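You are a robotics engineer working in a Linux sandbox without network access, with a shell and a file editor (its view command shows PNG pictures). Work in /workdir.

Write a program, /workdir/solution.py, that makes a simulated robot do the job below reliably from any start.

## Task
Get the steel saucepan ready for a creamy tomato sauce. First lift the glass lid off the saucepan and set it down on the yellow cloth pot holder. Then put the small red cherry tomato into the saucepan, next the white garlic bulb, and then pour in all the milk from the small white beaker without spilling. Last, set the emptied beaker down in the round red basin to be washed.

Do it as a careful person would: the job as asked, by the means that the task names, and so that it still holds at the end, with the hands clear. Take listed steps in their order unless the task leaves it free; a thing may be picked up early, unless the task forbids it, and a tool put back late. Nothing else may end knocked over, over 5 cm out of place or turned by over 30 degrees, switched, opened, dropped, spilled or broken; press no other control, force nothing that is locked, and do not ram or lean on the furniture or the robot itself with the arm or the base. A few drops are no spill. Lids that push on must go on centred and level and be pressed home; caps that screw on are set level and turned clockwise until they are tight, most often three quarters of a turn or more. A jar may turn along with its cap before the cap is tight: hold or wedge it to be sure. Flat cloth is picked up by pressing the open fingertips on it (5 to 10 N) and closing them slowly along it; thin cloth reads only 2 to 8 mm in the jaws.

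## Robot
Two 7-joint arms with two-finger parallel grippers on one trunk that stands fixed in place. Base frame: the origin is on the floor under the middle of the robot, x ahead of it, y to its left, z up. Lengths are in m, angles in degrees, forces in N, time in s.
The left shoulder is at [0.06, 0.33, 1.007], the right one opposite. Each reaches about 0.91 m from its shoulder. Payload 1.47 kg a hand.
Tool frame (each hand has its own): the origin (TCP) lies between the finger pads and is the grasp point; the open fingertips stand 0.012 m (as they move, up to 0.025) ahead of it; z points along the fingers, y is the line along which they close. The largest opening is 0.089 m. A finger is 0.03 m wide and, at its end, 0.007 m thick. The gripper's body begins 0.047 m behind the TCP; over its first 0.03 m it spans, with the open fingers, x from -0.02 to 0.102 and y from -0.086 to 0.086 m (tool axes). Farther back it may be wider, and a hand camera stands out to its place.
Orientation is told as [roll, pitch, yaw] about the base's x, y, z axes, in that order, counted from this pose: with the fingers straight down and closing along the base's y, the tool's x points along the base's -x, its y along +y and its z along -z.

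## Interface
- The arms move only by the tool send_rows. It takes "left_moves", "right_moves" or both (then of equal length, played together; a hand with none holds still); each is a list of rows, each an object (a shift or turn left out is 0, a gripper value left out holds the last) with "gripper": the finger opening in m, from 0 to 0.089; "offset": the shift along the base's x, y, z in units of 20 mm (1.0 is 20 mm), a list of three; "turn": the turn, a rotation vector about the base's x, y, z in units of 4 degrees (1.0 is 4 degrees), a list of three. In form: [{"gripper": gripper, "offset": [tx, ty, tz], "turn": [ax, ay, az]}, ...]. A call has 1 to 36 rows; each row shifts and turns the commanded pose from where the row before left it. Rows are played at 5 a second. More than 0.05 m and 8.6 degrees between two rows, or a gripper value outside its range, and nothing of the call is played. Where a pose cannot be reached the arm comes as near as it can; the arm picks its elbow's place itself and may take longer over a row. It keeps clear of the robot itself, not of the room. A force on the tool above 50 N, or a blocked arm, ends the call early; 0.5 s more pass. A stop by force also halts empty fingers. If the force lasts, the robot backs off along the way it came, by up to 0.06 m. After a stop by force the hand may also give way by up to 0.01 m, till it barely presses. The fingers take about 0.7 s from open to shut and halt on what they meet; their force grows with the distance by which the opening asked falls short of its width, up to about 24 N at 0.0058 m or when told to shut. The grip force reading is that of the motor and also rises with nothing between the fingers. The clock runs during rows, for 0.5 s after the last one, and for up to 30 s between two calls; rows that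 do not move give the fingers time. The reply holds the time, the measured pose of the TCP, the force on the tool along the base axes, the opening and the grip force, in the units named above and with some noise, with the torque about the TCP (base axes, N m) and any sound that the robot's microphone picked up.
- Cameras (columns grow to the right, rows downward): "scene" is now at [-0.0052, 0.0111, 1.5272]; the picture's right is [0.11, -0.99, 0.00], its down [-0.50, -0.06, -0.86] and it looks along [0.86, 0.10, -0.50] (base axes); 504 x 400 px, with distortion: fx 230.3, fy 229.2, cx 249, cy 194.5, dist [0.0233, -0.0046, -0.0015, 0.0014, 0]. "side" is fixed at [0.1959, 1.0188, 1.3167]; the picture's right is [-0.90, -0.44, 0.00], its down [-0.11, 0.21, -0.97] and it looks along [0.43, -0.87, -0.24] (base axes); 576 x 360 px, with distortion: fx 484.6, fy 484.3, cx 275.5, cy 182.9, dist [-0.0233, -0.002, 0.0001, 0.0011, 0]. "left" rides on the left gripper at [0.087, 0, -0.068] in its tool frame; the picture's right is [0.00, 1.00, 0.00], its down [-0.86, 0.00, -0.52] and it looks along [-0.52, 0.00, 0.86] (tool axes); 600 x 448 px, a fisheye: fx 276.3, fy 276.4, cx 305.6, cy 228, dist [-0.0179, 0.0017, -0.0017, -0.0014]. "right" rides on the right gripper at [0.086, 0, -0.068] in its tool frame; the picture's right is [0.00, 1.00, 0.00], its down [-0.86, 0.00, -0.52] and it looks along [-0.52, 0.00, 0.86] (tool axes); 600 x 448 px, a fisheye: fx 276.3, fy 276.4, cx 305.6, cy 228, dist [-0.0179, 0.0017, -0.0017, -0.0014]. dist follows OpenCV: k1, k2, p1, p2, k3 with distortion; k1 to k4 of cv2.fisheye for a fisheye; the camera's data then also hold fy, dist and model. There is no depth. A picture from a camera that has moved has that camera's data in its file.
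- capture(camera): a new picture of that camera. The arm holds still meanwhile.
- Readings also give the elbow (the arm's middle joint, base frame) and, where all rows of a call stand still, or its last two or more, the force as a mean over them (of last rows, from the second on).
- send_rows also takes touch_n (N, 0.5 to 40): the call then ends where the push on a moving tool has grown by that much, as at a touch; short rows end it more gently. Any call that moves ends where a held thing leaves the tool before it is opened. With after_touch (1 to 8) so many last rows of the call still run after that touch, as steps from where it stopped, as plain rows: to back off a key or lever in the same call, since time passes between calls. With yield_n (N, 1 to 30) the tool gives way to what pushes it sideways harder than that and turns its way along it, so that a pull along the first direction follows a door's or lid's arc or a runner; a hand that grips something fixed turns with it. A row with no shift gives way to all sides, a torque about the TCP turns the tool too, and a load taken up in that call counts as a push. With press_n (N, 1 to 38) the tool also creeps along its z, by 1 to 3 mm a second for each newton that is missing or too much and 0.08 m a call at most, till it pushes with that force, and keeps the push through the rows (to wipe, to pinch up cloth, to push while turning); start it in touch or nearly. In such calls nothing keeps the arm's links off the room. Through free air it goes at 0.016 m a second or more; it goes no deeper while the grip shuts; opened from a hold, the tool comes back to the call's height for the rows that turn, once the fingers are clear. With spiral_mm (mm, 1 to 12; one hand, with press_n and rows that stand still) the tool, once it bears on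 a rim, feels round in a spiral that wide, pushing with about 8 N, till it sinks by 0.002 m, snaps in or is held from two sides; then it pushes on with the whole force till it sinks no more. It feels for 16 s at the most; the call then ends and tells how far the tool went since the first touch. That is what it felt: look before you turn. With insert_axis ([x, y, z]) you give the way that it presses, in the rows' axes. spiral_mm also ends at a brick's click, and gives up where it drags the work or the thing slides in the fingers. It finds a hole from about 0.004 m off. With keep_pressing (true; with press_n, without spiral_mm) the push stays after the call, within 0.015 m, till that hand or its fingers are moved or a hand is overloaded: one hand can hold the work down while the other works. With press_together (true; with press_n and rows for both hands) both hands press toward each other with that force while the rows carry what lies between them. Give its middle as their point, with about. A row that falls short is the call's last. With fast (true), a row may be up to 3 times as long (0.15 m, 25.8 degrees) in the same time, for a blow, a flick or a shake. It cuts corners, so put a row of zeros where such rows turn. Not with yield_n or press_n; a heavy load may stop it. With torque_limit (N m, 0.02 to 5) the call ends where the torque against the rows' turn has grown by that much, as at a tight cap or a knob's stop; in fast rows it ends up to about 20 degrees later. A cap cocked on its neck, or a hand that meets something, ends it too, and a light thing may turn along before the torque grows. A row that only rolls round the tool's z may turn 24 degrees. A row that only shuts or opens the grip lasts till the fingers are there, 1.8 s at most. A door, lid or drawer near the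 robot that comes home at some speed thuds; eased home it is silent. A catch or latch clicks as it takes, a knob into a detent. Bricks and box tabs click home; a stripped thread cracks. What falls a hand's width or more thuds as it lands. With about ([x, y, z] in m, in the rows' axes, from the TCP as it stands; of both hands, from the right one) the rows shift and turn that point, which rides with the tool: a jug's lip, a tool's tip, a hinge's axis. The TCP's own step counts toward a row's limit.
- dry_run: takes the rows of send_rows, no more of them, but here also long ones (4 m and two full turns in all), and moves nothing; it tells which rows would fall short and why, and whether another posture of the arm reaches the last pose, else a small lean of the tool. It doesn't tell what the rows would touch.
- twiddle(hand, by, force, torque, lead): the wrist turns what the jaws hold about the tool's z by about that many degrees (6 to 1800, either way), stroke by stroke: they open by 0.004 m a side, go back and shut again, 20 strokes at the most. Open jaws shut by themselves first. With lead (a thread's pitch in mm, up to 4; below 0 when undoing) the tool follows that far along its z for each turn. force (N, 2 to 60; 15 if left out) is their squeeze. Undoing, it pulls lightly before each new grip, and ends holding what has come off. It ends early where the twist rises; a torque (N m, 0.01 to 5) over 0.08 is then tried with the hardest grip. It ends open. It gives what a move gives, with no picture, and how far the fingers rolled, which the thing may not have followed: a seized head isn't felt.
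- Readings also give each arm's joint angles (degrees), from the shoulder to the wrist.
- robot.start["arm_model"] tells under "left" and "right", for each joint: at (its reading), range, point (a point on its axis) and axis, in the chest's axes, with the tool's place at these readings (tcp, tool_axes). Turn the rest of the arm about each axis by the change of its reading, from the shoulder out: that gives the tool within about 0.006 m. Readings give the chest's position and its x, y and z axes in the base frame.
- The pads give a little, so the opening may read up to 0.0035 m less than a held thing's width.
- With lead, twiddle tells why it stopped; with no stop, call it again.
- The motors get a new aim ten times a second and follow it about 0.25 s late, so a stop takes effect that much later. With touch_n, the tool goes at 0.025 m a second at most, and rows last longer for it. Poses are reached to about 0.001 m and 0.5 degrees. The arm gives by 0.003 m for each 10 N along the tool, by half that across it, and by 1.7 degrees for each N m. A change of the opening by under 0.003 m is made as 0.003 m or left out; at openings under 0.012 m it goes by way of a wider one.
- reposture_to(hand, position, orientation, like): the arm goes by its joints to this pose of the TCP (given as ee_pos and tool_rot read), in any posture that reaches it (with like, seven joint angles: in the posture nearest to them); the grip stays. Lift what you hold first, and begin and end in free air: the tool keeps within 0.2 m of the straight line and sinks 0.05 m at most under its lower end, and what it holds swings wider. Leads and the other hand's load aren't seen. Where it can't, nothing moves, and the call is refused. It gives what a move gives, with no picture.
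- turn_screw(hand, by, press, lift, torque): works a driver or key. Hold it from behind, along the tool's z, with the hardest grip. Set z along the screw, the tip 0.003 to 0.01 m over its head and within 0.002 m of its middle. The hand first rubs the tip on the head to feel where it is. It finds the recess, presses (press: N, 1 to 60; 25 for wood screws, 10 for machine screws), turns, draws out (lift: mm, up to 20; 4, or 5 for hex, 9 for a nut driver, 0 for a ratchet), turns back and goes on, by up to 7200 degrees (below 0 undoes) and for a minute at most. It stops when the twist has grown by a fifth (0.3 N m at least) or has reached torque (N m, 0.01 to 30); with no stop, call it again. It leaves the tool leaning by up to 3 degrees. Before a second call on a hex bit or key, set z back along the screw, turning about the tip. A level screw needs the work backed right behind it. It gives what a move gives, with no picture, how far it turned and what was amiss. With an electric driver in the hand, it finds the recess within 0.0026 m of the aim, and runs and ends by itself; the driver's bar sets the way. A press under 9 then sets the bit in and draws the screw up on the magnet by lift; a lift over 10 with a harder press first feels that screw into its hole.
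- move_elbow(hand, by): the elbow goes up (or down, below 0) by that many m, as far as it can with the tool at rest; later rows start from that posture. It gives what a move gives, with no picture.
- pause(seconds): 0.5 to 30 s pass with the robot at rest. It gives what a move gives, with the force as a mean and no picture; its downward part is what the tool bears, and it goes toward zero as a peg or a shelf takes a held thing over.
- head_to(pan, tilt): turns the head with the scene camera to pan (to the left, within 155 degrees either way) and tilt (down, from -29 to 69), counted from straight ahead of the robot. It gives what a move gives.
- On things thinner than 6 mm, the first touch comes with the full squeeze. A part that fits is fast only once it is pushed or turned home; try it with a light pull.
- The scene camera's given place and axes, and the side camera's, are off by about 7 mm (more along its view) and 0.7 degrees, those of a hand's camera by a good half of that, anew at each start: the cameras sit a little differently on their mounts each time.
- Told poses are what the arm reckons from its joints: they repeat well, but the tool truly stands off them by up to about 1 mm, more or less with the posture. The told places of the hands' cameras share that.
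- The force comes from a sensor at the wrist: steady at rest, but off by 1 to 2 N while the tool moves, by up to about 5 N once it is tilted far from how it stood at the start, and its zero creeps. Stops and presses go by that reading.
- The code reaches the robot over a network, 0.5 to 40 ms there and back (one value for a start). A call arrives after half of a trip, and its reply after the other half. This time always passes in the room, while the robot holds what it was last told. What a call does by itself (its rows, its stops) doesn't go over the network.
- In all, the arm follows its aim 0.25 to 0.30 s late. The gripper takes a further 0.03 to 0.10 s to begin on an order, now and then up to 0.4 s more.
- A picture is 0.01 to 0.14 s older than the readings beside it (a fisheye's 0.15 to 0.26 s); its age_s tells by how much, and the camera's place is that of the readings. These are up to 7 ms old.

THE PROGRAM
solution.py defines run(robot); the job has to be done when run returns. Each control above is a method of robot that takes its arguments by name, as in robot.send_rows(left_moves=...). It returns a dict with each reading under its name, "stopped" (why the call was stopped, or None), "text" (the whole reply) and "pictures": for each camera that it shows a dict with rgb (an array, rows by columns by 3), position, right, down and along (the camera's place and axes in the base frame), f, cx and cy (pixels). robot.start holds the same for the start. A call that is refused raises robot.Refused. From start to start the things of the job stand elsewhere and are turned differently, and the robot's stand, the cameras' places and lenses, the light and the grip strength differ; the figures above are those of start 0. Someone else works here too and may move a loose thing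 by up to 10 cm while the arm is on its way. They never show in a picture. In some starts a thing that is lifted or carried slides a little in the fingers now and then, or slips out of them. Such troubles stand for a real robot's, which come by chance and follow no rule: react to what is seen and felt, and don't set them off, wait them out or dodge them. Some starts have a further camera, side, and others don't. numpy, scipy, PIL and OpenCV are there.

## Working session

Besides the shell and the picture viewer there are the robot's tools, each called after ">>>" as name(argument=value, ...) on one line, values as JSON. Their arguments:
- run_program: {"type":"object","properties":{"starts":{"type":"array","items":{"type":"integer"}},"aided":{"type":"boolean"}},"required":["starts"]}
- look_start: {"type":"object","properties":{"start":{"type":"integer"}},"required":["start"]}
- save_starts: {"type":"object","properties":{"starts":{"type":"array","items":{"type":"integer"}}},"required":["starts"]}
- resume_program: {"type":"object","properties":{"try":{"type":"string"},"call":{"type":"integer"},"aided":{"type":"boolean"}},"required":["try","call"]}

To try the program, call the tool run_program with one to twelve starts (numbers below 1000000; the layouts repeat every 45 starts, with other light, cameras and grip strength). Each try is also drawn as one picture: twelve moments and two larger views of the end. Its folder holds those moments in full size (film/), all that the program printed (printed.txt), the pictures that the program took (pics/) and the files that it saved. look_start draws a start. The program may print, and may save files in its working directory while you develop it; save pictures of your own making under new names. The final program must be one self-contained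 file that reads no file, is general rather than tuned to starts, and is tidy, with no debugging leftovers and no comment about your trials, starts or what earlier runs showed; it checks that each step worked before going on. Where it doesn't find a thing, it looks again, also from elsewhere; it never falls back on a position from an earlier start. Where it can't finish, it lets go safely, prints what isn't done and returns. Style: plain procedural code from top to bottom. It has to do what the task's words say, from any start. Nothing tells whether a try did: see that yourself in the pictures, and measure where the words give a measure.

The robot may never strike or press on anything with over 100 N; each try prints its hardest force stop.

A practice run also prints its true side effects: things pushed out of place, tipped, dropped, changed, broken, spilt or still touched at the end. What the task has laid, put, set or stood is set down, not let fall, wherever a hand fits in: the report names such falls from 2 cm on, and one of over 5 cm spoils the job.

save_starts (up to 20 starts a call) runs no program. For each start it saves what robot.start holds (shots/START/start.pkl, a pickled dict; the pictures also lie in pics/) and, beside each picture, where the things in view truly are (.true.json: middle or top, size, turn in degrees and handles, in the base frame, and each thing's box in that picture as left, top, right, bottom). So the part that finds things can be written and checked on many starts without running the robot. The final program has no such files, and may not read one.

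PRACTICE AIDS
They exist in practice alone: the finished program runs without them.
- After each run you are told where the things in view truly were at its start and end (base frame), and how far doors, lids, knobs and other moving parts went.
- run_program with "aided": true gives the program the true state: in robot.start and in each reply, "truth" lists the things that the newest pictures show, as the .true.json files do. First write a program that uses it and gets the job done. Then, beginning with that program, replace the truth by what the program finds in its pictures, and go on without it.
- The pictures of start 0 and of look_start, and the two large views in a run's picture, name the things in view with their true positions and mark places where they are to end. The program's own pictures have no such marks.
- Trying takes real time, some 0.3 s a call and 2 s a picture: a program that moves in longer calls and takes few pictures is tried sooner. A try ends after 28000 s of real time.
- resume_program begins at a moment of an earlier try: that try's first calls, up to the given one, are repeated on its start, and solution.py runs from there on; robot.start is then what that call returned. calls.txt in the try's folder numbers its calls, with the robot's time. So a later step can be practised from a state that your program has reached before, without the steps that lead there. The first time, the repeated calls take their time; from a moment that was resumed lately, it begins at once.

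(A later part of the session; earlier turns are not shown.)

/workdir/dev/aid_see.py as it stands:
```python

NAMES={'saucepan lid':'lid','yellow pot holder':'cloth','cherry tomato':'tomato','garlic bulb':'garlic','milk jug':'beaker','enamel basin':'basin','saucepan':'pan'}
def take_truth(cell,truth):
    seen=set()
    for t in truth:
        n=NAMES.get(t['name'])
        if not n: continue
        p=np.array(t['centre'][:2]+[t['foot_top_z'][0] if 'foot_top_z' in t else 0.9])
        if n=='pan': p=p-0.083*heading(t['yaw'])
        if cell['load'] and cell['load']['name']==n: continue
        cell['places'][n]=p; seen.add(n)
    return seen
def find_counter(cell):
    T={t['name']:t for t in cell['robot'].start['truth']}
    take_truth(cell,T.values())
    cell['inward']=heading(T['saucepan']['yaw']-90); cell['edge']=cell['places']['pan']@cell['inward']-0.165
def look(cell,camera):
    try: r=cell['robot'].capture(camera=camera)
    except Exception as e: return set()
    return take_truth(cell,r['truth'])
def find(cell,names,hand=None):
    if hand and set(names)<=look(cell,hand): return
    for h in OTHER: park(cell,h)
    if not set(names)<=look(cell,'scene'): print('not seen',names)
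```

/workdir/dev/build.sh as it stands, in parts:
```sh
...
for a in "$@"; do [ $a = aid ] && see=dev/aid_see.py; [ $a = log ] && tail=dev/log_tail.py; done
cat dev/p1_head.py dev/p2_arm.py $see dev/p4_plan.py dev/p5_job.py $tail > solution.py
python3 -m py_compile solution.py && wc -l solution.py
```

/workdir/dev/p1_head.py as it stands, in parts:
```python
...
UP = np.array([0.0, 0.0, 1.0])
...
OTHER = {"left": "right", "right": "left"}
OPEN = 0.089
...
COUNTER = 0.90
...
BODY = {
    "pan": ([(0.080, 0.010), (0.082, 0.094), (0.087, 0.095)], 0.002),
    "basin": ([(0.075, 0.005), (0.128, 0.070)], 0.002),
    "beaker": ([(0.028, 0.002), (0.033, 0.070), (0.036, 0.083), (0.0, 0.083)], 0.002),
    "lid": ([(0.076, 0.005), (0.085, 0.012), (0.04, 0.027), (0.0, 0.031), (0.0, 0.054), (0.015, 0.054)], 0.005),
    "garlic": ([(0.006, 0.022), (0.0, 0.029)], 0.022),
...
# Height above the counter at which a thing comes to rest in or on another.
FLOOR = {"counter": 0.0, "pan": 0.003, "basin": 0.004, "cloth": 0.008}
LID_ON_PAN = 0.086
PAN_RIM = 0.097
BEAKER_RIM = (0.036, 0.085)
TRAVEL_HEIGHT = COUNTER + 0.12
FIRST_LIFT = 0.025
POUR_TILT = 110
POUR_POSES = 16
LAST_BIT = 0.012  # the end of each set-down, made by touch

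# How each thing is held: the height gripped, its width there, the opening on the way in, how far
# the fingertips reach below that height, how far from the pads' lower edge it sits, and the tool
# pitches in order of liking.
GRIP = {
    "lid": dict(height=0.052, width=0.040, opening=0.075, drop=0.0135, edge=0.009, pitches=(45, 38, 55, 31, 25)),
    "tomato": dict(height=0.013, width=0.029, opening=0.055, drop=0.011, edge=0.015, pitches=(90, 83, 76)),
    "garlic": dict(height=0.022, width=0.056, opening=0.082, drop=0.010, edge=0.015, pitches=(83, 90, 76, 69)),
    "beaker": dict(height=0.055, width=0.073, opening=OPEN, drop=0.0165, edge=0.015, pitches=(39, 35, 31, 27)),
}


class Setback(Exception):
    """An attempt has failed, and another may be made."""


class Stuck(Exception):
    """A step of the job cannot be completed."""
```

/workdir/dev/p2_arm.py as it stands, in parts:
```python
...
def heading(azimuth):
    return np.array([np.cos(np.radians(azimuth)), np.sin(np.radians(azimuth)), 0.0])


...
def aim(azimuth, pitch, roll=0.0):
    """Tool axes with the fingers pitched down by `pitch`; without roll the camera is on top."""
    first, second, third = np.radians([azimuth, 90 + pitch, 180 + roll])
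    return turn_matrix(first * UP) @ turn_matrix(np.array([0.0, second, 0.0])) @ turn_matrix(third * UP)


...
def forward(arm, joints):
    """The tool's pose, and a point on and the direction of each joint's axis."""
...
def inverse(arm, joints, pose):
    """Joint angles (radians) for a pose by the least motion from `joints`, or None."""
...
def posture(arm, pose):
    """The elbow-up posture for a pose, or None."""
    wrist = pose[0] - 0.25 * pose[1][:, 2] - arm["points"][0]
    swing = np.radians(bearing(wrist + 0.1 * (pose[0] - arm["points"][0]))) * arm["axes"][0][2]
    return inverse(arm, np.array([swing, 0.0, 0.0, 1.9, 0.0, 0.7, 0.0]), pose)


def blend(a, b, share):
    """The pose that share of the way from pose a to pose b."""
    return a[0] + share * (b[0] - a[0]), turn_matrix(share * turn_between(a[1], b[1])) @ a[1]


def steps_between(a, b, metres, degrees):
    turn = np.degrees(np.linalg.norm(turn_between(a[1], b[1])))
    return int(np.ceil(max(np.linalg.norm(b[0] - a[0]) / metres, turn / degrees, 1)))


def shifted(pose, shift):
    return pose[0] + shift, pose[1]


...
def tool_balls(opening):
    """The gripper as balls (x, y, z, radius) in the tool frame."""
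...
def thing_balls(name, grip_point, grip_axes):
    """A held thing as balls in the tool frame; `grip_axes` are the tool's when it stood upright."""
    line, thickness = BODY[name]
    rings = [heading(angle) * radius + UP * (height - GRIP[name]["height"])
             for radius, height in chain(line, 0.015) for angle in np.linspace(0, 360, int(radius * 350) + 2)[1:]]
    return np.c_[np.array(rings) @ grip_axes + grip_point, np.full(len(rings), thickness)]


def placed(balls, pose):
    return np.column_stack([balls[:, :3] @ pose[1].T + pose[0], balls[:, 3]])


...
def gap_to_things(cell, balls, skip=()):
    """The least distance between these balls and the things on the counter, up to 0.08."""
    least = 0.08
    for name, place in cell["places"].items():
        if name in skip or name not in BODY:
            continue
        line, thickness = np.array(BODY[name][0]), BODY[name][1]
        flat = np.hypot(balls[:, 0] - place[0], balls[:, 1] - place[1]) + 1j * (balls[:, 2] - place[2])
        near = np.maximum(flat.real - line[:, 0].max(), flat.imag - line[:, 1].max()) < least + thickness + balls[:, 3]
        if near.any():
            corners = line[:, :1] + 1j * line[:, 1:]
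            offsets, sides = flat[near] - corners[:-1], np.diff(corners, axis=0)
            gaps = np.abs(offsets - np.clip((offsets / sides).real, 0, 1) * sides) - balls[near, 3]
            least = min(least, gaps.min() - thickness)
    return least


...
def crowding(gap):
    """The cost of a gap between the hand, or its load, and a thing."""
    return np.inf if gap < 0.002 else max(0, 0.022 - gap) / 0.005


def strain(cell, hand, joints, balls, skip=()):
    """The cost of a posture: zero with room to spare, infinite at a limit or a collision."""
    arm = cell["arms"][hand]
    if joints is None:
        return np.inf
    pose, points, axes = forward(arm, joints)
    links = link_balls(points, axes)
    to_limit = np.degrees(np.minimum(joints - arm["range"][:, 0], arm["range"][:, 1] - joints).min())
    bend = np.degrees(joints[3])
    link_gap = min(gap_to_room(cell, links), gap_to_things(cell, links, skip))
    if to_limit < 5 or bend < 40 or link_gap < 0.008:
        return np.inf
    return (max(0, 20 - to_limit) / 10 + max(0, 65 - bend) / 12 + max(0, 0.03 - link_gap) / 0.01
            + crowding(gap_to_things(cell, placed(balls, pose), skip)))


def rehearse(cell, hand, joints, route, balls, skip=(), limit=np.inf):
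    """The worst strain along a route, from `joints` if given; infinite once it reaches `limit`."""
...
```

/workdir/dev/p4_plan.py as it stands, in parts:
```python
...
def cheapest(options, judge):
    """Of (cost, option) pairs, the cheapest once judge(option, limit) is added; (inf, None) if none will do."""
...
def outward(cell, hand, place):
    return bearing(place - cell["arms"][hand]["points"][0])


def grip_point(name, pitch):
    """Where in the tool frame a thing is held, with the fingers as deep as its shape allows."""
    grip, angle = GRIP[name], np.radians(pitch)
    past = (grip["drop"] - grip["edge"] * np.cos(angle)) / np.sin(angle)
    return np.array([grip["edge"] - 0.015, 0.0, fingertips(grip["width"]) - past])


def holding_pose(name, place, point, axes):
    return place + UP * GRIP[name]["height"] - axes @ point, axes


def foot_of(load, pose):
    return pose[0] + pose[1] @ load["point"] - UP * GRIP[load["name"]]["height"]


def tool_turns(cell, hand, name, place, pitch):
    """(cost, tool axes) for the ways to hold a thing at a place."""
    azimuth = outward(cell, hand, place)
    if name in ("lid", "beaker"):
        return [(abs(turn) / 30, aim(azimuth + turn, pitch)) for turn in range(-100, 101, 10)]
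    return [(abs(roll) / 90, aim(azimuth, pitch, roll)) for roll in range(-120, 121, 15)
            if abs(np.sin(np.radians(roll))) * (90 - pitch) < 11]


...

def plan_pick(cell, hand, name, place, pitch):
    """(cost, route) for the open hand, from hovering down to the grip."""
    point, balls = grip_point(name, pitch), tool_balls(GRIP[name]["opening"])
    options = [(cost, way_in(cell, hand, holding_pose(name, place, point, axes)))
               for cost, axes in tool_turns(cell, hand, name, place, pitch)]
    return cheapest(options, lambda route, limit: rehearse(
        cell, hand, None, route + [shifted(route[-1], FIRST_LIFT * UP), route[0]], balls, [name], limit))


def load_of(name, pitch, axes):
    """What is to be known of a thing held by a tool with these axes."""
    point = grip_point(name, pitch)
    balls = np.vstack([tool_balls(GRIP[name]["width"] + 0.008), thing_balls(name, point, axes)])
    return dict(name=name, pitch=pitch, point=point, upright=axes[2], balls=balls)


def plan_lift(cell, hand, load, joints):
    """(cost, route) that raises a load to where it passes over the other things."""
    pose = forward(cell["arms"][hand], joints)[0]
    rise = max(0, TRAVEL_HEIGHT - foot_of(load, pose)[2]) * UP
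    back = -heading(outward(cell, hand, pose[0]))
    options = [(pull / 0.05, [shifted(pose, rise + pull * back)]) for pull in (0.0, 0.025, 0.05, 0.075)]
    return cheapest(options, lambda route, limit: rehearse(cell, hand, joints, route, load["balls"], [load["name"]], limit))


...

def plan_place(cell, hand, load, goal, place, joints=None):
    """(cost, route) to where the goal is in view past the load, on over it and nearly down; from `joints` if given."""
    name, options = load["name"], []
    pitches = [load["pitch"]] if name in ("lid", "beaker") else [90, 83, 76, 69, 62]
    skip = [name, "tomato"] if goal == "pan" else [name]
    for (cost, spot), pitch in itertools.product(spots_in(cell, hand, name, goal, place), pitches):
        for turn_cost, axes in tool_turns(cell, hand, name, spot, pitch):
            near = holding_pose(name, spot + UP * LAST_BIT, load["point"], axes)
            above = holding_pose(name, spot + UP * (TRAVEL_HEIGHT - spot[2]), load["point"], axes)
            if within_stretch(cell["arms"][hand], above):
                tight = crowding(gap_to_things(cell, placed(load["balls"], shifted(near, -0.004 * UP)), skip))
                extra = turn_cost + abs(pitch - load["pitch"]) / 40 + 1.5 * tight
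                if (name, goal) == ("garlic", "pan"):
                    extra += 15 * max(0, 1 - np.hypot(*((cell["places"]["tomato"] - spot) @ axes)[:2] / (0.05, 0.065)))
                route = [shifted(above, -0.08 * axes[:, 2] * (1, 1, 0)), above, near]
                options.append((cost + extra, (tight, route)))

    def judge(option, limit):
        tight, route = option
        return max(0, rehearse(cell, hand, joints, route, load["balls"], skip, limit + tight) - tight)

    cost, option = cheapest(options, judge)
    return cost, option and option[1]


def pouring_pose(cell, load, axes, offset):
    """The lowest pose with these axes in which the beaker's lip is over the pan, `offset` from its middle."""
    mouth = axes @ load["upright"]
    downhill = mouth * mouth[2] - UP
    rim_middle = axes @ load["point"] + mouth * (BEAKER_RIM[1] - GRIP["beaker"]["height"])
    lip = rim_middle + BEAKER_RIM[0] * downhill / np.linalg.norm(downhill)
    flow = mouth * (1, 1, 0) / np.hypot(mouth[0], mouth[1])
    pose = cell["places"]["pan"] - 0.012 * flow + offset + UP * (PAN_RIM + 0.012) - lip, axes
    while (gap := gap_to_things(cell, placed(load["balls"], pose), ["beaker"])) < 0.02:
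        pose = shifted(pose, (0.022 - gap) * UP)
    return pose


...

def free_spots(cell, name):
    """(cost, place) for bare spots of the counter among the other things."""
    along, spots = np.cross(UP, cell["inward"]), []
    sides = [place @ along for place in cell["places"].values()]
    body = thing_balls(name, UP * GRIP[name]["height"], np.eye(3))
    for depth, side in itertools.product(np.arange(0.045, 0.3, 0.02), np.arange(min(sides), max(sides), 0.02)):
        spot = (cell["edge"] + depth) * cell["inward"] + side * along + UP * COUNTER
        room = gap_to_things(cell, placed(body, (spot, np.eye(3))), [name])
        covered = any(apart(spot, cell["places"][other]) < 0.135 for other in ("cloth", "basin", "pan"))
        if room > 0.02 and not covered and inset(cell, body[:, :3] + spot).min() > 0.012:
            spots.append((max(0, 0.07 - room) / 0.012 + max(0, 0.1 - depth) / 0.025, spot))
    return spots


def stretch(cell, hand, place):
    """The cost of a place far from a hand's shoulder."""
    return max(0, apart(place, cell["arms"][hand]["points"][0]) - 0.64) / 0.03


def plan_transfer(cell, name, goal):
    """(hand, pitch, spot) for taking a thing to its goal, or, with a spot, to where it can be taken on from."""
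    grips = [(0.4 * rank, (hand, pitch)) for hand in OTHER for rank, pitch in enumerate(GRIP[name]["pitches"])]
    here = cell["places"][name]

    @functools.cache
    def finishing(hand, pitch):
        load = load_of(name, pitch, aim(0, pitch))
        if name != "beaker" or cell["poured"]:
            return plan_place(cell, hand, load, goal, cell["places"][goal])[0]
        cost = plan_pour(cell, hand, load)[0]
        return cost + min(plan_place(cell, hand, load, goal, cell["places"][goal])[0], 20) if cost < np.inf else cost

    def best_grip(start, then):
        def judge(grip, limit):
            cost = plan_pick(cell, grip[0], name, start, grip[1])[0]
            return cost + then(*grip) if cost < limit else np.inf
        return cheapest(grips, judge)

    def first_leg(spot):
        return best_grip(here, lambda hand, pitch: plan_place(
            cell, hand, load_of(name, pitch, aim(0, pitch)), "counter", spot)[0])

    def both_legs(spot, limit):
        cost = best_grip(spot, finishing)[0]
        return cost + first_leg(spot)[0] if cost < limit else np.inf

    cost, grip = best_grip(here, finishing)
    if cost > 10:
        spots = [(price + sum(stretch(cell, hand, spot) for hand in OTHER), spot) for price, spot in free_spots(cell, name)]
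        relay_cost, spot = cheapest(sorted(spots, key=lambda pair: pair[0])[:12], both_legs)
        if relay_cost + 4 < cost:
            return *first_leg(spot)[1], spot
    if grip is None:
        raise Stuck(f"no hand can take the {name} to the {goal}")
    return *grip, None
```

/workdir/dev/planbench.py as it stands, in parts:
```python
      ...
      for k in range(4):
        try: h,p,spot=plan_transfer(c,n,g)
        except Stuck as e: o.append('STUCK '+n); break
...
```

```bash
cd /workdir && python3 - <<'E'
p='dev/p1_head.py'; s=open(p).read()
i=s.index('# How each thing is held'); j=s.index('class Setback')
s=s[:i]+'''# How each thing is held: the height gripped, its width there, the opening on the way in, how far
# the fingertips reach below that height, how far from the pads' lower edge it sits, the room kept
# under it in case it slides, and the tool pitches in order of liking.
GRIP = {
    "lid": dict(height=0.052, width=0.040, opening=0.075, drop=0.0145, edge=0.010, slack=0.012,
                pitches=(45, 38, 55, 31, 25)),
    "tomato": dict(height=0.013, width=0.028, opening=0.055, drop=0.011, edge=0.015, slack=0.0,
                   pitches=(90, 83, 76)),
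    "garlic": dict(height=0.022, width=0.056, opening=0.082, drop=0.011, edge=0.015, slack=0.0,
                   pitches=(83, 90, 76, 69)),
    "beaker": dict(height=0.052, width=0.073, opening=OPEN, drop=0.016, edge=0.015, slack=0.012,
                   pitches=(39, 35, 31, 27)),
}
FROM_THE_SIDE = ("lid", "beaker")


'''+s[j:]
s=s.replace('"cloth": 0.008','"cloth": 0.010')
open(p,'w').write(s)

p='dev/p2_arm.py'; s=open(p).read()
s=s.replace('''    return (max(0, 20 - to_limit) / 10 + max(0, 65 - bend) / 12 + max(0, 0.03 - link_gap) / 0.01
            + crowding(gap_to_things(cell, placed(balls, pose), skip)))''','''    # Near a singular posture the arm trembles enough to slop the milk.
    steadiness = np.linalg.svd(np.hstack([np.cross(axes, pose[0] - points) / 0.3, axes]), compute_uv=False)[-1]
    return (max(0, 20 - to_limit) / 10 + max(0, 65 - bend) / 20 + max(0, 0.03 - link_gap) / 0.01
            + (max(0, 0.22 - steadiness) / 0.055) ** 2 + crowding(gap_to_things(cell, placed(balls, pose), skip)))''')
s=s.replace('''        line, thickness = np.array(BODY[name][0]), BODY[name][1]
''','''        line, thickness = np.array(BODY[name][0]), BODY[name][1]
''')
open(p,'w').write(s)

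p='dev/p4_plan.py'; s=open(p).read()
s=s.replace('''def tool_turns(cell, hand, name, place, pitch):
    """(cost, tool axes) for the ways to hold a thing at a place."""
    azimuth = outward(cell, hand, place)
    if name in ("lid", "beaker"):
        return [(abs(turn) / 30, aim(azimuth + turn, pitch)) for turn in range(-100, 101, 10)]
''','''def tool_turns(cell, hand, place, pitch, side):
    """(cost, tool axes) for holding a thing at a place: with the wrist bent to one side, or from above if that is 0."""
    azimuth = outward(cell, hand, place)
    if side:
        return [(abs(turn - 30) / 40, aim(azimuth + side * turn, pitch)) for turn in range(-10, 101, 10)]
''')
s=s.replace('def plan_pick(cell, hand, name, place, pitch):','def plan_pick(cell, name, place, hand, pitch, side):')
s=s.replace('tool_turns(cell, hand, name, place, pitch)]','tool_turns(cell, hand, place, pitch, side)]')
s=s.replace('''def load_of(name, pitch, axes):
    """What is to be known of a thing held by a tool with these axes."""
    point = grip_point(name, pitch)
    balls = np.vstack([tool_balls(GRIP[name]["width"] + 0.008), thing_balls(name, point, axes)])
    return dict(name=name, pitch=pitch, point=point, upright=axes[2], balls=balls)
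''','''def load_of(name, hand, pitch, side):
    """What is to be known of a thing held in this grip."""
    point, axes = grip_point(name, pitch), aim(0, pitch)
    balls = np.vstack([tool_balls(GRIP[name]["width"] + 0.008), thing_balls(name, point, axes)])
    return dict(name=name, hand=hand, pitch=pitch, side=side, point=point, upright=axes[2], balls=balls)


def travel_height(name):
    return COUNTER + 0.12 + GRIP[name]["slack"]
''')
s=s.replace('''def plan_lift(cell, hand, load, joints):
    """(cost, route) that raises a load to where it passes over the other things."""
''','''def plan_lift(cell, load, joints):
    """(cost, route) that raises a load to where it passes over the other things."""
    name, hand = load["name"], load["hand"]
''').replace('max(0, TRAVEL_HEIGHT - foot_of','max(0, travel_height(name) - foot_of').replace('load["balls"], [load["name"]], limit))','load["balls"], [name], limit))')
s=s.replace('def plan_place(cell, hand, load, goal, place, joints=None):','def plan_place(cell, load, goal, place, joints=None):')
s=s.replace('''    name, options = load["name"], []
    pitches = [load["pitch"]] if name in ("lid", "beaker") else''','''    name, hand, options = load["name"], load["hand"], []
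    pitches = [load["pitch"]] if load["side"] else''')
s=s.replace('tool_turns(cell, hand, name, spot, pitch):','tool_turns(cell, hand, spot, pitch, load["side"]):').replace('(TRAVEL_HEIGHT - spot[2])','(travel_height(name) - spot[2])')
i=s.index('def pouring_pose'); j=s.index('def free_spots')
s=s[:i]+'''def pouring_pose(cell, load, balls, axes, offset):
    """The lowest pose with these axes in which the beaker's lip is over the pan, `offset` from its middle."""
    mouth = axes @ load["upright"]
    downhill = mouth * mouth[2] - UP
    rim_middle = axes @ load["point"] + mouth * (BEAKER_RIM[1] - GRIP["beaker"]["height"])
    lip = rim_middle + BEAKER_RIM[0] * downhill / np.linalg.norm(downhill)
    flow = mouth * (1, 1, 0) / np.hypot(mouth[0], mouth[1])
    pose = cell["places"]["pan"] - 0.008 * flow + offset + UP * (PAN_RIM + 0.012) - lip, axes
    while (gap := gap_to_things(cell, placed(balls, pose), ["beaker"])) < 0.02:
        pose = shifted(pose, (0.022 - gap) * UP)
    return pose


def plan_pour(cell, load, joints=None):
    """(cost, route) from upright beside the pan, with the pan in view, through the roll that turns the mouth down."""
    pan, hand = cell["places"]["pan"], load["hand"]
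    pitches = load["pitch"], min(load["pitch"], 64 - load["pitch"])
    sines, cosines = np.sin(np.radians(pitches)), np.cos(np.radians(pitches))
    full_roll = np.degrees(np.arccos((np.cos(np.radians(POUR_TILT)) - sines.prod()) / cosines.prod()))
    slid = load["point"] - GRIP["beaker"]["slack"] * load["upright"]
    balls = np.vstack([load["balls"], thing_balls("beaker", slid, aim(0, load["pitch"]))])
    options = [(abs(turn - 30) / 40 + short / 0.015, (outward(cell, hand, pan) + load["side"] * turn, sense, short))
               for turn in range(0, 91, 15) for sense in (1, -1) for short in (0.0, 0.015, 0.03)]

    def route_for(way, sense, short):
        poses = [pouring_pose(cell, load, balls, aim(way, pitch, sense * roll), -short * heading(way))
                 for pitch, roll in zip(np.linspace(*pitches, POUR_POSES), np.linspace(10, full_roll, POUR_POSES))]
        beside = pan * (1, 1, 0) - 0.06 * heading(way) + 0.085 * heading(way + 90 * sense) + travel_height("beaker") * UP
        return [holding_pose("beaker", beside, load["point"], aim(way, load["pitch"]))] + poses

    cost, option = cheapest(options, lambda option, limit: rehearse(
        cell, hand, joints, route_for(*option), load["balls"], ["beaker"], limit))
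    return cost, option and route_for(*option)


'''+s[j:]
i=s.index('def plan_transfer')
s=s[:i]+'''def plan_transfer(cell, name, goal):
    """(grip, None) for taking a thing to its goal, or (grip, spot) for leaving it where it can be taken on from.

    A grip is (hand, pitch, side)."""
    grips = [(0.4 * rank, (hand, pitch, side)) for hand in OTHER for rank, pitch in enumerate(GRIP[name]["pitches"])
             for side in ((1, -1) if name in FROM_THE_SIDE else (0,))]
    here = cell["places"][name]

    @functools.cache
    def finishing(grip):
        load = load_of(name, *grip)
        cost = plan_place(cell, load, goal, cell["places"][goal])[0]
        return min(cost, 15) + plan_pour(cell, load)[0] if name == "beaker" and not cell["poured"] else cost

    def best_grip(start, then):
        def judge(grip, limit):
            cost = plan_pick(cell, name, start, *grip)[0]
            return cost + then(grip) if cost < limit else np.inf
        return cheapest(grips, judge)

    def first_leg(spot):
        return best_grip(here, lambda grip: plan_place(cell, load_of(name, *grip), "counter", spot)[0])

    def both_legs(spot, limit):
        cost = best_grip(spot, finishing)[0]
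        return cost + first_leg(spot)[0] if cost < limit else np.inf

    cost, grip = best_grip(here, finishing)
    if cost > 11:
        spots = [(price + sum(stretch(cell, hand, spot) for hand in OTHER), spot) for price, spot in free_spots(cell, name)]
        relay_cost, spot = cheapest(sorted(spots, key=lambda pair: pair[0])[:12], both_legs)
        if relay_cost + 4 < cost:
            return first_leg(spot)[1], spot
    if grip is None:
        raise Stuck(f"no hand can take the {name} to the {goal}")
    return grip, None
'''
open(p,'w').write(s)
p='dev/p1_head.py'; s=open(p).read()
s=s.replace('TRAVEL_HEIGHT = COUNTER + 0.12\n','')
open(p,'w').write(s)

p='dev/planbench.py'; s=open(p).read()
i=s.index("        try: h,p,spot")
s=s[:i]+'''        try: grip,spot=plan_transfer(c,n,g)
        except Stuck as e: o.append('STUCK '+n); break
        h,p,side=grip
        c1,rt=plan_pick(c,n,P[n],*grip); l=load_of(n,*grip); arm=c['arms'][h]
        q=posture(arm,rt[0]); sg=[]
        def follow(q,rt):
            for a,b in zip([forward(arm,q)[0]]+rt,rt):
                m=steps_between(a,b,.02,10)
                for i in range(1,m+1):
                    q=inverse(arm,q,blend(a,b,i/m)); (tcp,_),pts,ax=forward(arm,q); sg.append(np.linalg.svd(np.vstack([np.cross(ax,tcp-pts).T/0.3,ax.T]))[1][-1])
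            return q
        q=follow(q,rt+[shifted(rt[-1],.025*UP)]); txt='%s %s%d%s %.0f'%(n[:3],h[0],p,' +-'[side].strip(),c1)
        c1,rt=plan_lift(c,l,q)
        if not rt: o.append(txt+' NOLIFT'); break
        q=follow(q,rt); txt+='/%.0f'%c1
        if n=='beaker' and not c['poured'] and spot is None:
            c3,rt=plan_pour(c,l,q); txt+=' pour %.0f'%c3
            if rt: q=follow(q,rt+rt[::-1]); c['poured']=True; txt+=' s%.0f'%(100*min(sg))
        c2,rt=plan_place(c,l,g if spot is None else 'counter',P[g] if spot is None else spot,q); txt+=' %s %.0f'%('>' if spot is None else 'RELAY',c2)
        if rt is None: o.append(txt+' NOROUTE'); break
        follow(q,rt); txt+=' s%.0f'%(100*min(sg))
        if n=='beaker': txt+=' g%.0f'%(1e3*gap_to_things(c,placed(l['balls'],shifted(rt[-1],-UP*LAST_BIT)),[n]))
        P[n]=foot_of(l,rt[-1])-UP*LAST_BIT; o.append(txt)
        if spot is None: break
    print(s,' | '.join(o),'%.0fs'%(time.time()-t),flush=True)
'''
open(p,'w').write(s)
E
export OMP_NUM_THREADS=1; (timeout 2500 python3 dev/planbench.py $(seq 0 2 44) > /tmp/b0.txt 2>&1 &) ; (timeout 2500 python3 dev/planbench.py $(seq 1 2 43) > /tmp/b1.txt 2>&1 &); sleep 420; sort -n /tmp/b0.txt /tmp/b1.txt
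```

```text
0 lid r31- 1/2 > 1 s19 | tom r90 0/0 RELAY 0 s24 | tom l83 0/0 > 4 s24 | gar l76 0/1 > 6 s19 | bea l39+ 0/0 pour 0 s24 > 3 s17 g9 48s
1 lid r31+ 1/2 > 1 s18 | tom r90 0/0 RELAY 0 s22 | tom l83 0/0 > 4 s20 | gar l69 1/2 > 6 s20 | bea l39+ 0/0 pour 0 s23 > 2 s23 g16 47s
2 lid r45+ 0/1 > 0 s22 | tom r90 0/0 RELAY 1 s23 | tom l83 2/2 > 4 s16 | gar l76 0/0 > 6 s16 | bea r39+ 0/0 pour 0 s26 > 1 s24 g16 44s
3 lid r31- 1/2 > 1 s19 | tom r90 0/0 RELAY 0 s28 | tom l76 0/0 > 4 s23 | gar l83 1/0 > 6 s21 | bea l39- 0/0 pour 0 s23 > 1 s23 g16 49s
4 lid l31- 0/1 > 1 s20 | tom r90 0/0 RELAY 0 s23 | tom l83 0/0 > 4 s24 | gar l83 0/0 > 6 s21 | bea l39+ 0/0 pour 0 s21 > 1 s21 g16 51s
5 lid r38+ 1/2 > 0 s21 | tom l90 3/0 > 4 s21 | gar l83 0/0 > 6 s19 | bea r39- 0/0 pour 1 s23 > 2 s21 g18 25s
6 lid r31- 1/2 > 1 s18 | tom r90 0/0 RELAY 3 s30 | tom l90 3/3 > 4 s18 | gar l76 0/1 > 6 s15 | bea l39+ 0/0 pour 0 s25 > 3 s17 g9 54s
7 lid r38+ 1/2 > 0 s21 | tom r90 0/0 RELAY 1 s24 | tom l90 1/0 > 4 s24 | gar l83 0/0 > 6 s19 | bea r39- 0/0 pour 1 s23 > 1 s23 g18 60s
8 lid r31+ 1/2 > 1 s18 | tom l76 0/1 > 4 s21 | gar l83 1/0 > 6 s21 | bea l39+ 0/0 pour 0 s24 > 1 s24 g16 39s
9 lid r38- 1/2 > 0 s21 | tom l76 0/1 > 4 s21 | gar l69 0/1 > 6 s19 | bea l39+ 0/0 pour 0 s24 > 2 s22 g18 24s
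10 lid r38+ 1/2 > 0 s21 | tom l76 4/5 > 4 s12 | gar l83 0/0 > 6 s19 | bea r39- 0/0 pour 1 s23 > 2 s23 g18 23s
11 lid r38+ 1/2 > 0 s21 | tom l90 0/0 > 4 s24 | gar l69 4/5 > 6 s13 | bea r39+ 0/0 pour 1 s23 > 2 s23 g17 24s
12 lid r31- 1/2 > 1 s19 | tom l76 1/2 > 4 s19 | gar l83 1/1 > 6 s19 | bea l39+ 0/0 pour 0 s22 > 2 s18 g9 36s
13 lid r38- 1/2 > 0 s21 | tom l76 2/3 > 4 s16 | gar l83 0/1 > 6 s19 | bea r39+ 0/0 pour 1 s23 > 1 s23 g16 24s
14 lid l45+ 0/1 > 0 s31 | tom l90 0/0 > 4 s23 | gar l83 0/0 > 6 s42 | bea l39+ 1/0 pour 0 s36 > 1 s24 g16 35s
15 lid r31+ 1/2 > 1 s18 | tom r90 0/0 RELAY 1 s22 | tom l83 0/0 > 4 s21 | gar l83 0/1 > 6 s19 | bea l39+ 0/0 pour 0 s24 > 2 s23 g17 62s
16 lid r45+ 0/1 > 0 s22 | tom r90 0/0 RELAY 0 s33 | tom l76 1/2 > 4 s17 | gar l83 2/1 > 6 s16 | bea r39+ 0/0 pour 0 s26 > 1 s26 g16 36s
17 lid r38- 1/2 > 0 s21 | tom l83 0/1 > 4 s21 | gar l69 3/4 > 6 s14 | bea l39+ 0/0 pour 0 s24 > 2 s22 g18 20s
19 lid r38+ 1/2 > 0 s21 | tom r90 0/0 RELAY 2 s24 | tom l83 2/1 > 4 s18 | gar l83 0/1 > 6 s19 | bea r39- 0/0 pour 1 s23 > 1 s23 g16 57s
```

```bash
cd /workdir; ls; ls dev runs; cat dev/build.sh; cat dev/p1_head.py; cat /tmp/b0.txt /tmp/b1.txt | cut -c1-220
```

```text
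__pycache__
dev
pics
runs
shots
solution.py
start0
dev:
aid_see.py
build.sh
cam.py
kin.py
log_tail.py
mont.py
p1_head.py
p2_arm.py
p4_plan.py
p5_job.py
planbench.py
probe_lib.py
tab.py
tl.py

runs:
004_start0
005_start0
006_start0
007_start0
008_start0
009_start14
009_start22
009_start4
010_start22
#!/bin/bash
# build.sh [aid] [log]
cd /workdir; see=dev/p3_see.py; tail=""
for a in "$@"; do [ $a = aid ] && see=dev/aid_see.py; [ $a = log ] && tail=dev/log_tail.py; done
cat dev/p1_head.py dev/p2_arm.py $see dev/p4_plan.py dev/p5_job.py $tail > solution.py
python3 -m py_compile solution.py && wc -l solution.py
"""Get the saucepan ready: lid onto the pot holder, tomato and garlic into the pan,
milk poured in, beaker into the basin.

All that is known of the robot and the counter lives in one dict, `cell`. A place is
the middle of a thing's foot in the base frame; a pose is (TCP, tool axes as columns);
a route is a list of poses. Lengths are in m, angles in degrees unless said otherwise.
"""
import functools
import itertools

import cv2
import numpy as np
from scipy.spatial.transform import Rotation

UP = np.array([0.0, 0.0, 1.0])
FINGERS_DOWN = np.diag([-1.0, 1.0, -1.0])
OTHER = {"left": "right", "right": "left"}
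OPEN = 0.089

# The kitchen: counter height and depth, and the wall shelf above it.
COUNTER = 0.90
COUNTER_DEPTH = 0.60
SHELF_UNDERSIDE = 1.41
SHELF_SETBACK = 0.17

# Round things as (radius, height) lines, and half the thickness of those lines.
BODY = {
    "pan": ([(0.080, 0.010), (0.082, 0.094), (0.087, 0.095)], 0.002),
    "basin": ([(0.075, 0.005), (0.128, 0.070)], 0.002),
    "beaker": ([(0.028, 0.002), (0.033, 0.070), (0.036, 0.083), (0.0, 0.083)], 0.002),
    "lid": ([(0.076, 0.005), (0.085, 0.012), (0.04, 0.027), (0.0, 0.031), (0.0, 0.054), (0.015, 0.054)], 0.005),
    "garlic": ([(0.006, 0.022), (0.0, 0.029)], 0.022),
    "tomato": ([(0.001, 0.013), (0.0, 0.014)], 0.014),
}

# Height above the counter at which a thing comes to rest in or on another.
FLOOR = {"counter": 0.0, "pan": 0.003, "basin": 0.004, "cloth": 0.010}
LID_ON_PAN = 0.086
PAN_RIM = 0.097
BEAKER_RIM = (0.036, 0.085)
FIRST_LIFT = 0.025
POUR_TILT = 110
POUR_POSES = 16
LAST_BIT = 0.012  # the end of each set-down, made by touch

# How each thing is held: the height gripped, its width there, the opening on the way in, how far
# the fingertips reach below that height, how far from the pads' lower edge it sits, the room kept
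# under it in case it slides, and the tool pitches in order of liking.
GRIP = {
    "lid": dict(height=0.052, width=0.040, opening=0.075, drop=0.0145, edge=0.010, slack=0.012,
                pitches=(45, 38, 55, 31, 25)),
    "tomato": dict(height=0.013, width=0.028, opening=0.055, drop=0.011, edge=0.015, slack=0.0,
                   pitches=(90, 83, 76)),
    "garlic": dict(height=0.022, width=0.056, opening=0.082, drop=0.011, edge=0.015, slack=0.0,
                   pitches=(83, 90, 76, 69)),
    "beaker": dict(height=0.052, width=0.073, opening=OPEN, drop=0.016, edge=0.015, slack=0.012,
                   pitches=(39, 35, 31, 27)),
}
FROM_THE_SIDE = ("lid", "beaker")


class Setback(Exception):
    """An attempt has failed, and another may be made."""


class Stuck(Exception):
    """A step of the job cannot be completed."""

0 lid r31- 1/2 > 1 s19 | tom r90 0/0 RELAY 0 s24 | tom l83 0/0 > 4 s24 | gar l76 0/1 > 6 s19 | bea l39+ 0/0 pour 0 s24 > 3 s17 g9 48s
2 lid r45+ 0/1 > 0 s22 | tom r90 0/0 RELAY 1 s23 | tom l83 2/2 > 4 s16 | gar l76 0/0 > 6 s16 | bea r39+ 0/0 pour 0 s26 > 1 s24 g16 44s
4 lid l31- 0/1 > 1 s20 | tom r90 0/0 RELAY 0 s23 | tom l83 0/0 > 4 s24 | gar l83 0/0 > 6 s21 | bea l39+ 0/0 pour 0 s21 > 1 s21 g16 51s
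6 lid r31- 1/2 > 1 s18 | tom r90 0/0 RELAY 3 s30 | tom l90 3/3 > 4 s18 | gar l76 0/1 > 6 s15 | bea l39+ 0/0 pour 0 s25 > 3 s17 g9 54s
8 lid r31+ 1/2 > 1 s18 | tom l76 0/1 > 4 s21 | gar l83 1/0 > 6 s21 | bea l39+ 0/0 pour 0 s24 > 1 s24 g16 39s
10 lid r38+ 1/2 > 0 s21 | tom l76 4/5 > 4 s12 | gar l83 0/0 > 6 s19 | bea r39- 0/0 pour 1 s23 > 2 s23 g18 23s
12 lid r31- 1/2 > 1 s19 | tom l76 1/2 > 4 s19 | gar l83 1/1 > 6 s19 | bea l39+ 0/0 pour 0 s22 > 2 s18 g9 36s
14 lid l45+ 0/1 > 0 s31 | tom l90 0/0 > 4 s23 | gar l83 0/0 > 6 s42 | bea l39+ 1/0 pour 0 s36 > 1 s24 g16 35s
16 lid r45+ 0/1 > 0 s22 | tom r90 0/0 RELAY 0 s33 | tom l76 1/2 > 4 s17 | gar l83 2/1 > 6 s16 | bea r39+ 0/0 pour 0 s26 > 1 s26 g16 36s
18 lid r31- 1/2 > 1 s19 | tom r90 0/0 RELAY 1 s25 | tom l83 0/0 > 4 s24 | gar l83 0/0 > 6 s21 | bea l39+ 0/0 pour 0 s24 > 4 s15 g9 62s
20 lid r45- 0/1 > 0 s23 | tom l76 2/3 > 4 s16 | gar l83 3/1 > 6 s16 | bea r39- 0/0 pour 0 s26 > 1 s26 g16 23s
22 lid r38- 1/2 > 0 s21 | tom l76 0/1 > 4 s20 | gar r83 0/0 RELAY 0 s22 | gar l83 0/1 > 6 s19 | bea r35+ 0/0 pour 1 s22 > 6 s14 g1 37s
24 lid r31+ 1/2 > 1 s18 | tom l76 0/1 > 4 s21 | gar l83 0/0 > 6 s20 | bea l39- 0/0 pour 0 s24 > 2 s21 g16 32s
26 lid l45+ 0/1 > 0 s29 | tom l90 0/0 > 4 s26 | gar l83 0/0 > 6 s42 | bea l39+ 1/0 pour 0 s39 > 1 s24 g16 32s
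28 lid r31- 1/2 > 1 s19 | tom l76 1/2 > 4 s19 | gar l83 0/1 > 6 s20 | bea l39- 0/0 pour 0 s24 > 1 s24 g16 30s
30 lid r31- 1/2 > 1 s19 | tom l76 4/5 > 4 s13 | gar l83 0/0 > 6 s21 | bea l39+ 0/0 pour 0 s23 > 1 s23 g18 26s
32 lid r45- 0/1 > 0 s23 | tom l76 5/6 > 4 s11 | gar l83 0/1 > 6 s16 | bea r39- 0/0 pour 0 s25 > 1 s25 g16 15s
34 lid r45- 0/1 > 0 s22 | tom r90 0/0 RELAY 0 s33 | tom l76 1/2 > 4 s18 | gar l83 0/0 > 6 s16 | bea r39- 0/0 pour 0 s26 > 1 s26 g16 38s
1 lid r31+ 1/2 > 1 s18 | tom r90 0/0 RELAY 0 s22 | tom l83 0/0 > 4 s20 | gar l69 1/2 > 6 s20 | bea l39+ 0/0 pour 0 s23 > 2 s23 g16 47s
3 lid r31- 1/2 > 1 s19 | tom r90 0/0 RELAY 0 s28 | tom l76 0/0 > 4 s23 | gar l83 1/0 > 6 s21 | bea l39- 0/0 pour 0 s23 > 1 s23 g16 49s
5 lid r38+ 1/2 > 0 s21 | tom l90 3/0 > 4 s21 | gar l83 0/0 > 6 s19 | bea r39- 0/0 pour 1 s23 > 2 s21 g18 25s
7 lid r38+ 1/2 > 0 s21 | tom r90 0/0 RELAY 1 s24 | tom l90 1/0 > 4 s24 | gar l83 0/0 > 6 s19 | bea r39- 0/0 pour 1 s23 > 1 s23 g18 60s
9 lid r38- 1/2 > 0 s21 | tom l76 0/1 > 4 s21 | gar l69 0/1 > 6 s19 | bea l39+ 0/0 pour 0 s24 > 2 s22 g18 24s
11 lid r38+ 1/2 > 0 s21 | tom l90 0/0 > 4 s24 | gar l69 4/5 > 6 s13 | bea r39+ 0/0 pour 1 s23 > 2 s23 g17 24s
13 lid r38- 1/2 > 0 s21 | tom l76 2/3 > 4 s16 | gar l83 0/1 > 6 s19 | bea r39+ 0/0 pour 1 s23 > 1 s23 g16 24s
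15 lid r31+ 1/2 > 1 s18 | tom r90 0/0 RELAY 1 s22 | tom l83 0/0 > 4 s21 | gar l83 0/1 > 6 s19 | bea l39+ 0/0 pour 0 s24 > 2 s23 g17 62s
17 lid r38- 1/2 > 0 s21 | tom l83 0/1 > 4 s21 | gar l69 3/4 > 6 s14 | bea l39+ 0/0 pour 0 s24 > 2 s22 g18 20s
19 lid r38+ 1/2 > 0 s21 | tom r90 0/0 RELAY 2 s24 | tom l83 2/1 > 4 s18 | gar l83 0/1 > 6 s19 | bea r39- 0/0 pour 1 s23 > 1 s23 g16 57s
21 lid r38- 1/2 > 0 s21 | tom r90 0/0 RELAY 0 s29 | tom l76 0/1 > 4 s20 | gar l83 0/0 > 6 s19 | bea r39+ 0/0 pour 1 s23 > 1 s23 g16 46s
23 lid r31- 1/2 > 1 s19 | tom l76 0/0 > 4 s20 | gar l83 0/0 > 6 s21 | bea l39+ 0/0 pour 0 s24 > 2 s24 g17 33s
25 lid r38+ 1/1 > 0 s22 | tom r90 0/0 RELAY 2 s18 | tom l76 2/1 > 4 s27 | gar l76 2/1 > 7 s11 | bea r39+ 0/0 pour 1 s21 > 2 s21 g16 26s
27 lid r45+ 0/1 > 0 s24 | tom r90 0/0 > 4 s27 | gar r83 0/0 > 6 s29 | bea r39- 0/0 pour 0 s23 > 1 s23 g16 32s
29 lid r38- 1/2 > 0 s21 | tom r90 0/0 RELAY 0 s28 | tom l83 0/0 > 4 s23 | gar r83 0/0 RELAY 0 s35 | gar l83 0/1 > 6 s19 | bea r39+ 0/0 pour 1 s23 > 1 s23 g16 55s
31 lid r31- 1/2 > 1 s19 | tom r90 0/0 RELAY 0 s22 | tom l83 0/0 > 4 s21 | gar l83 0/0 > 6 s21 | bea l39+ 0/0 pour 0 s23 > 2 s19 g9 50s
33 lid r45+ 0/1 > 0 s23 | tom r90 1/0 RELAY 0 s30 | tom l83 0/1 > 4 s19 | gar l69 2/3 > 6 s15 | bea r39+ 0/0 pour 0 s26 > 2 s23 g16 34s
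```

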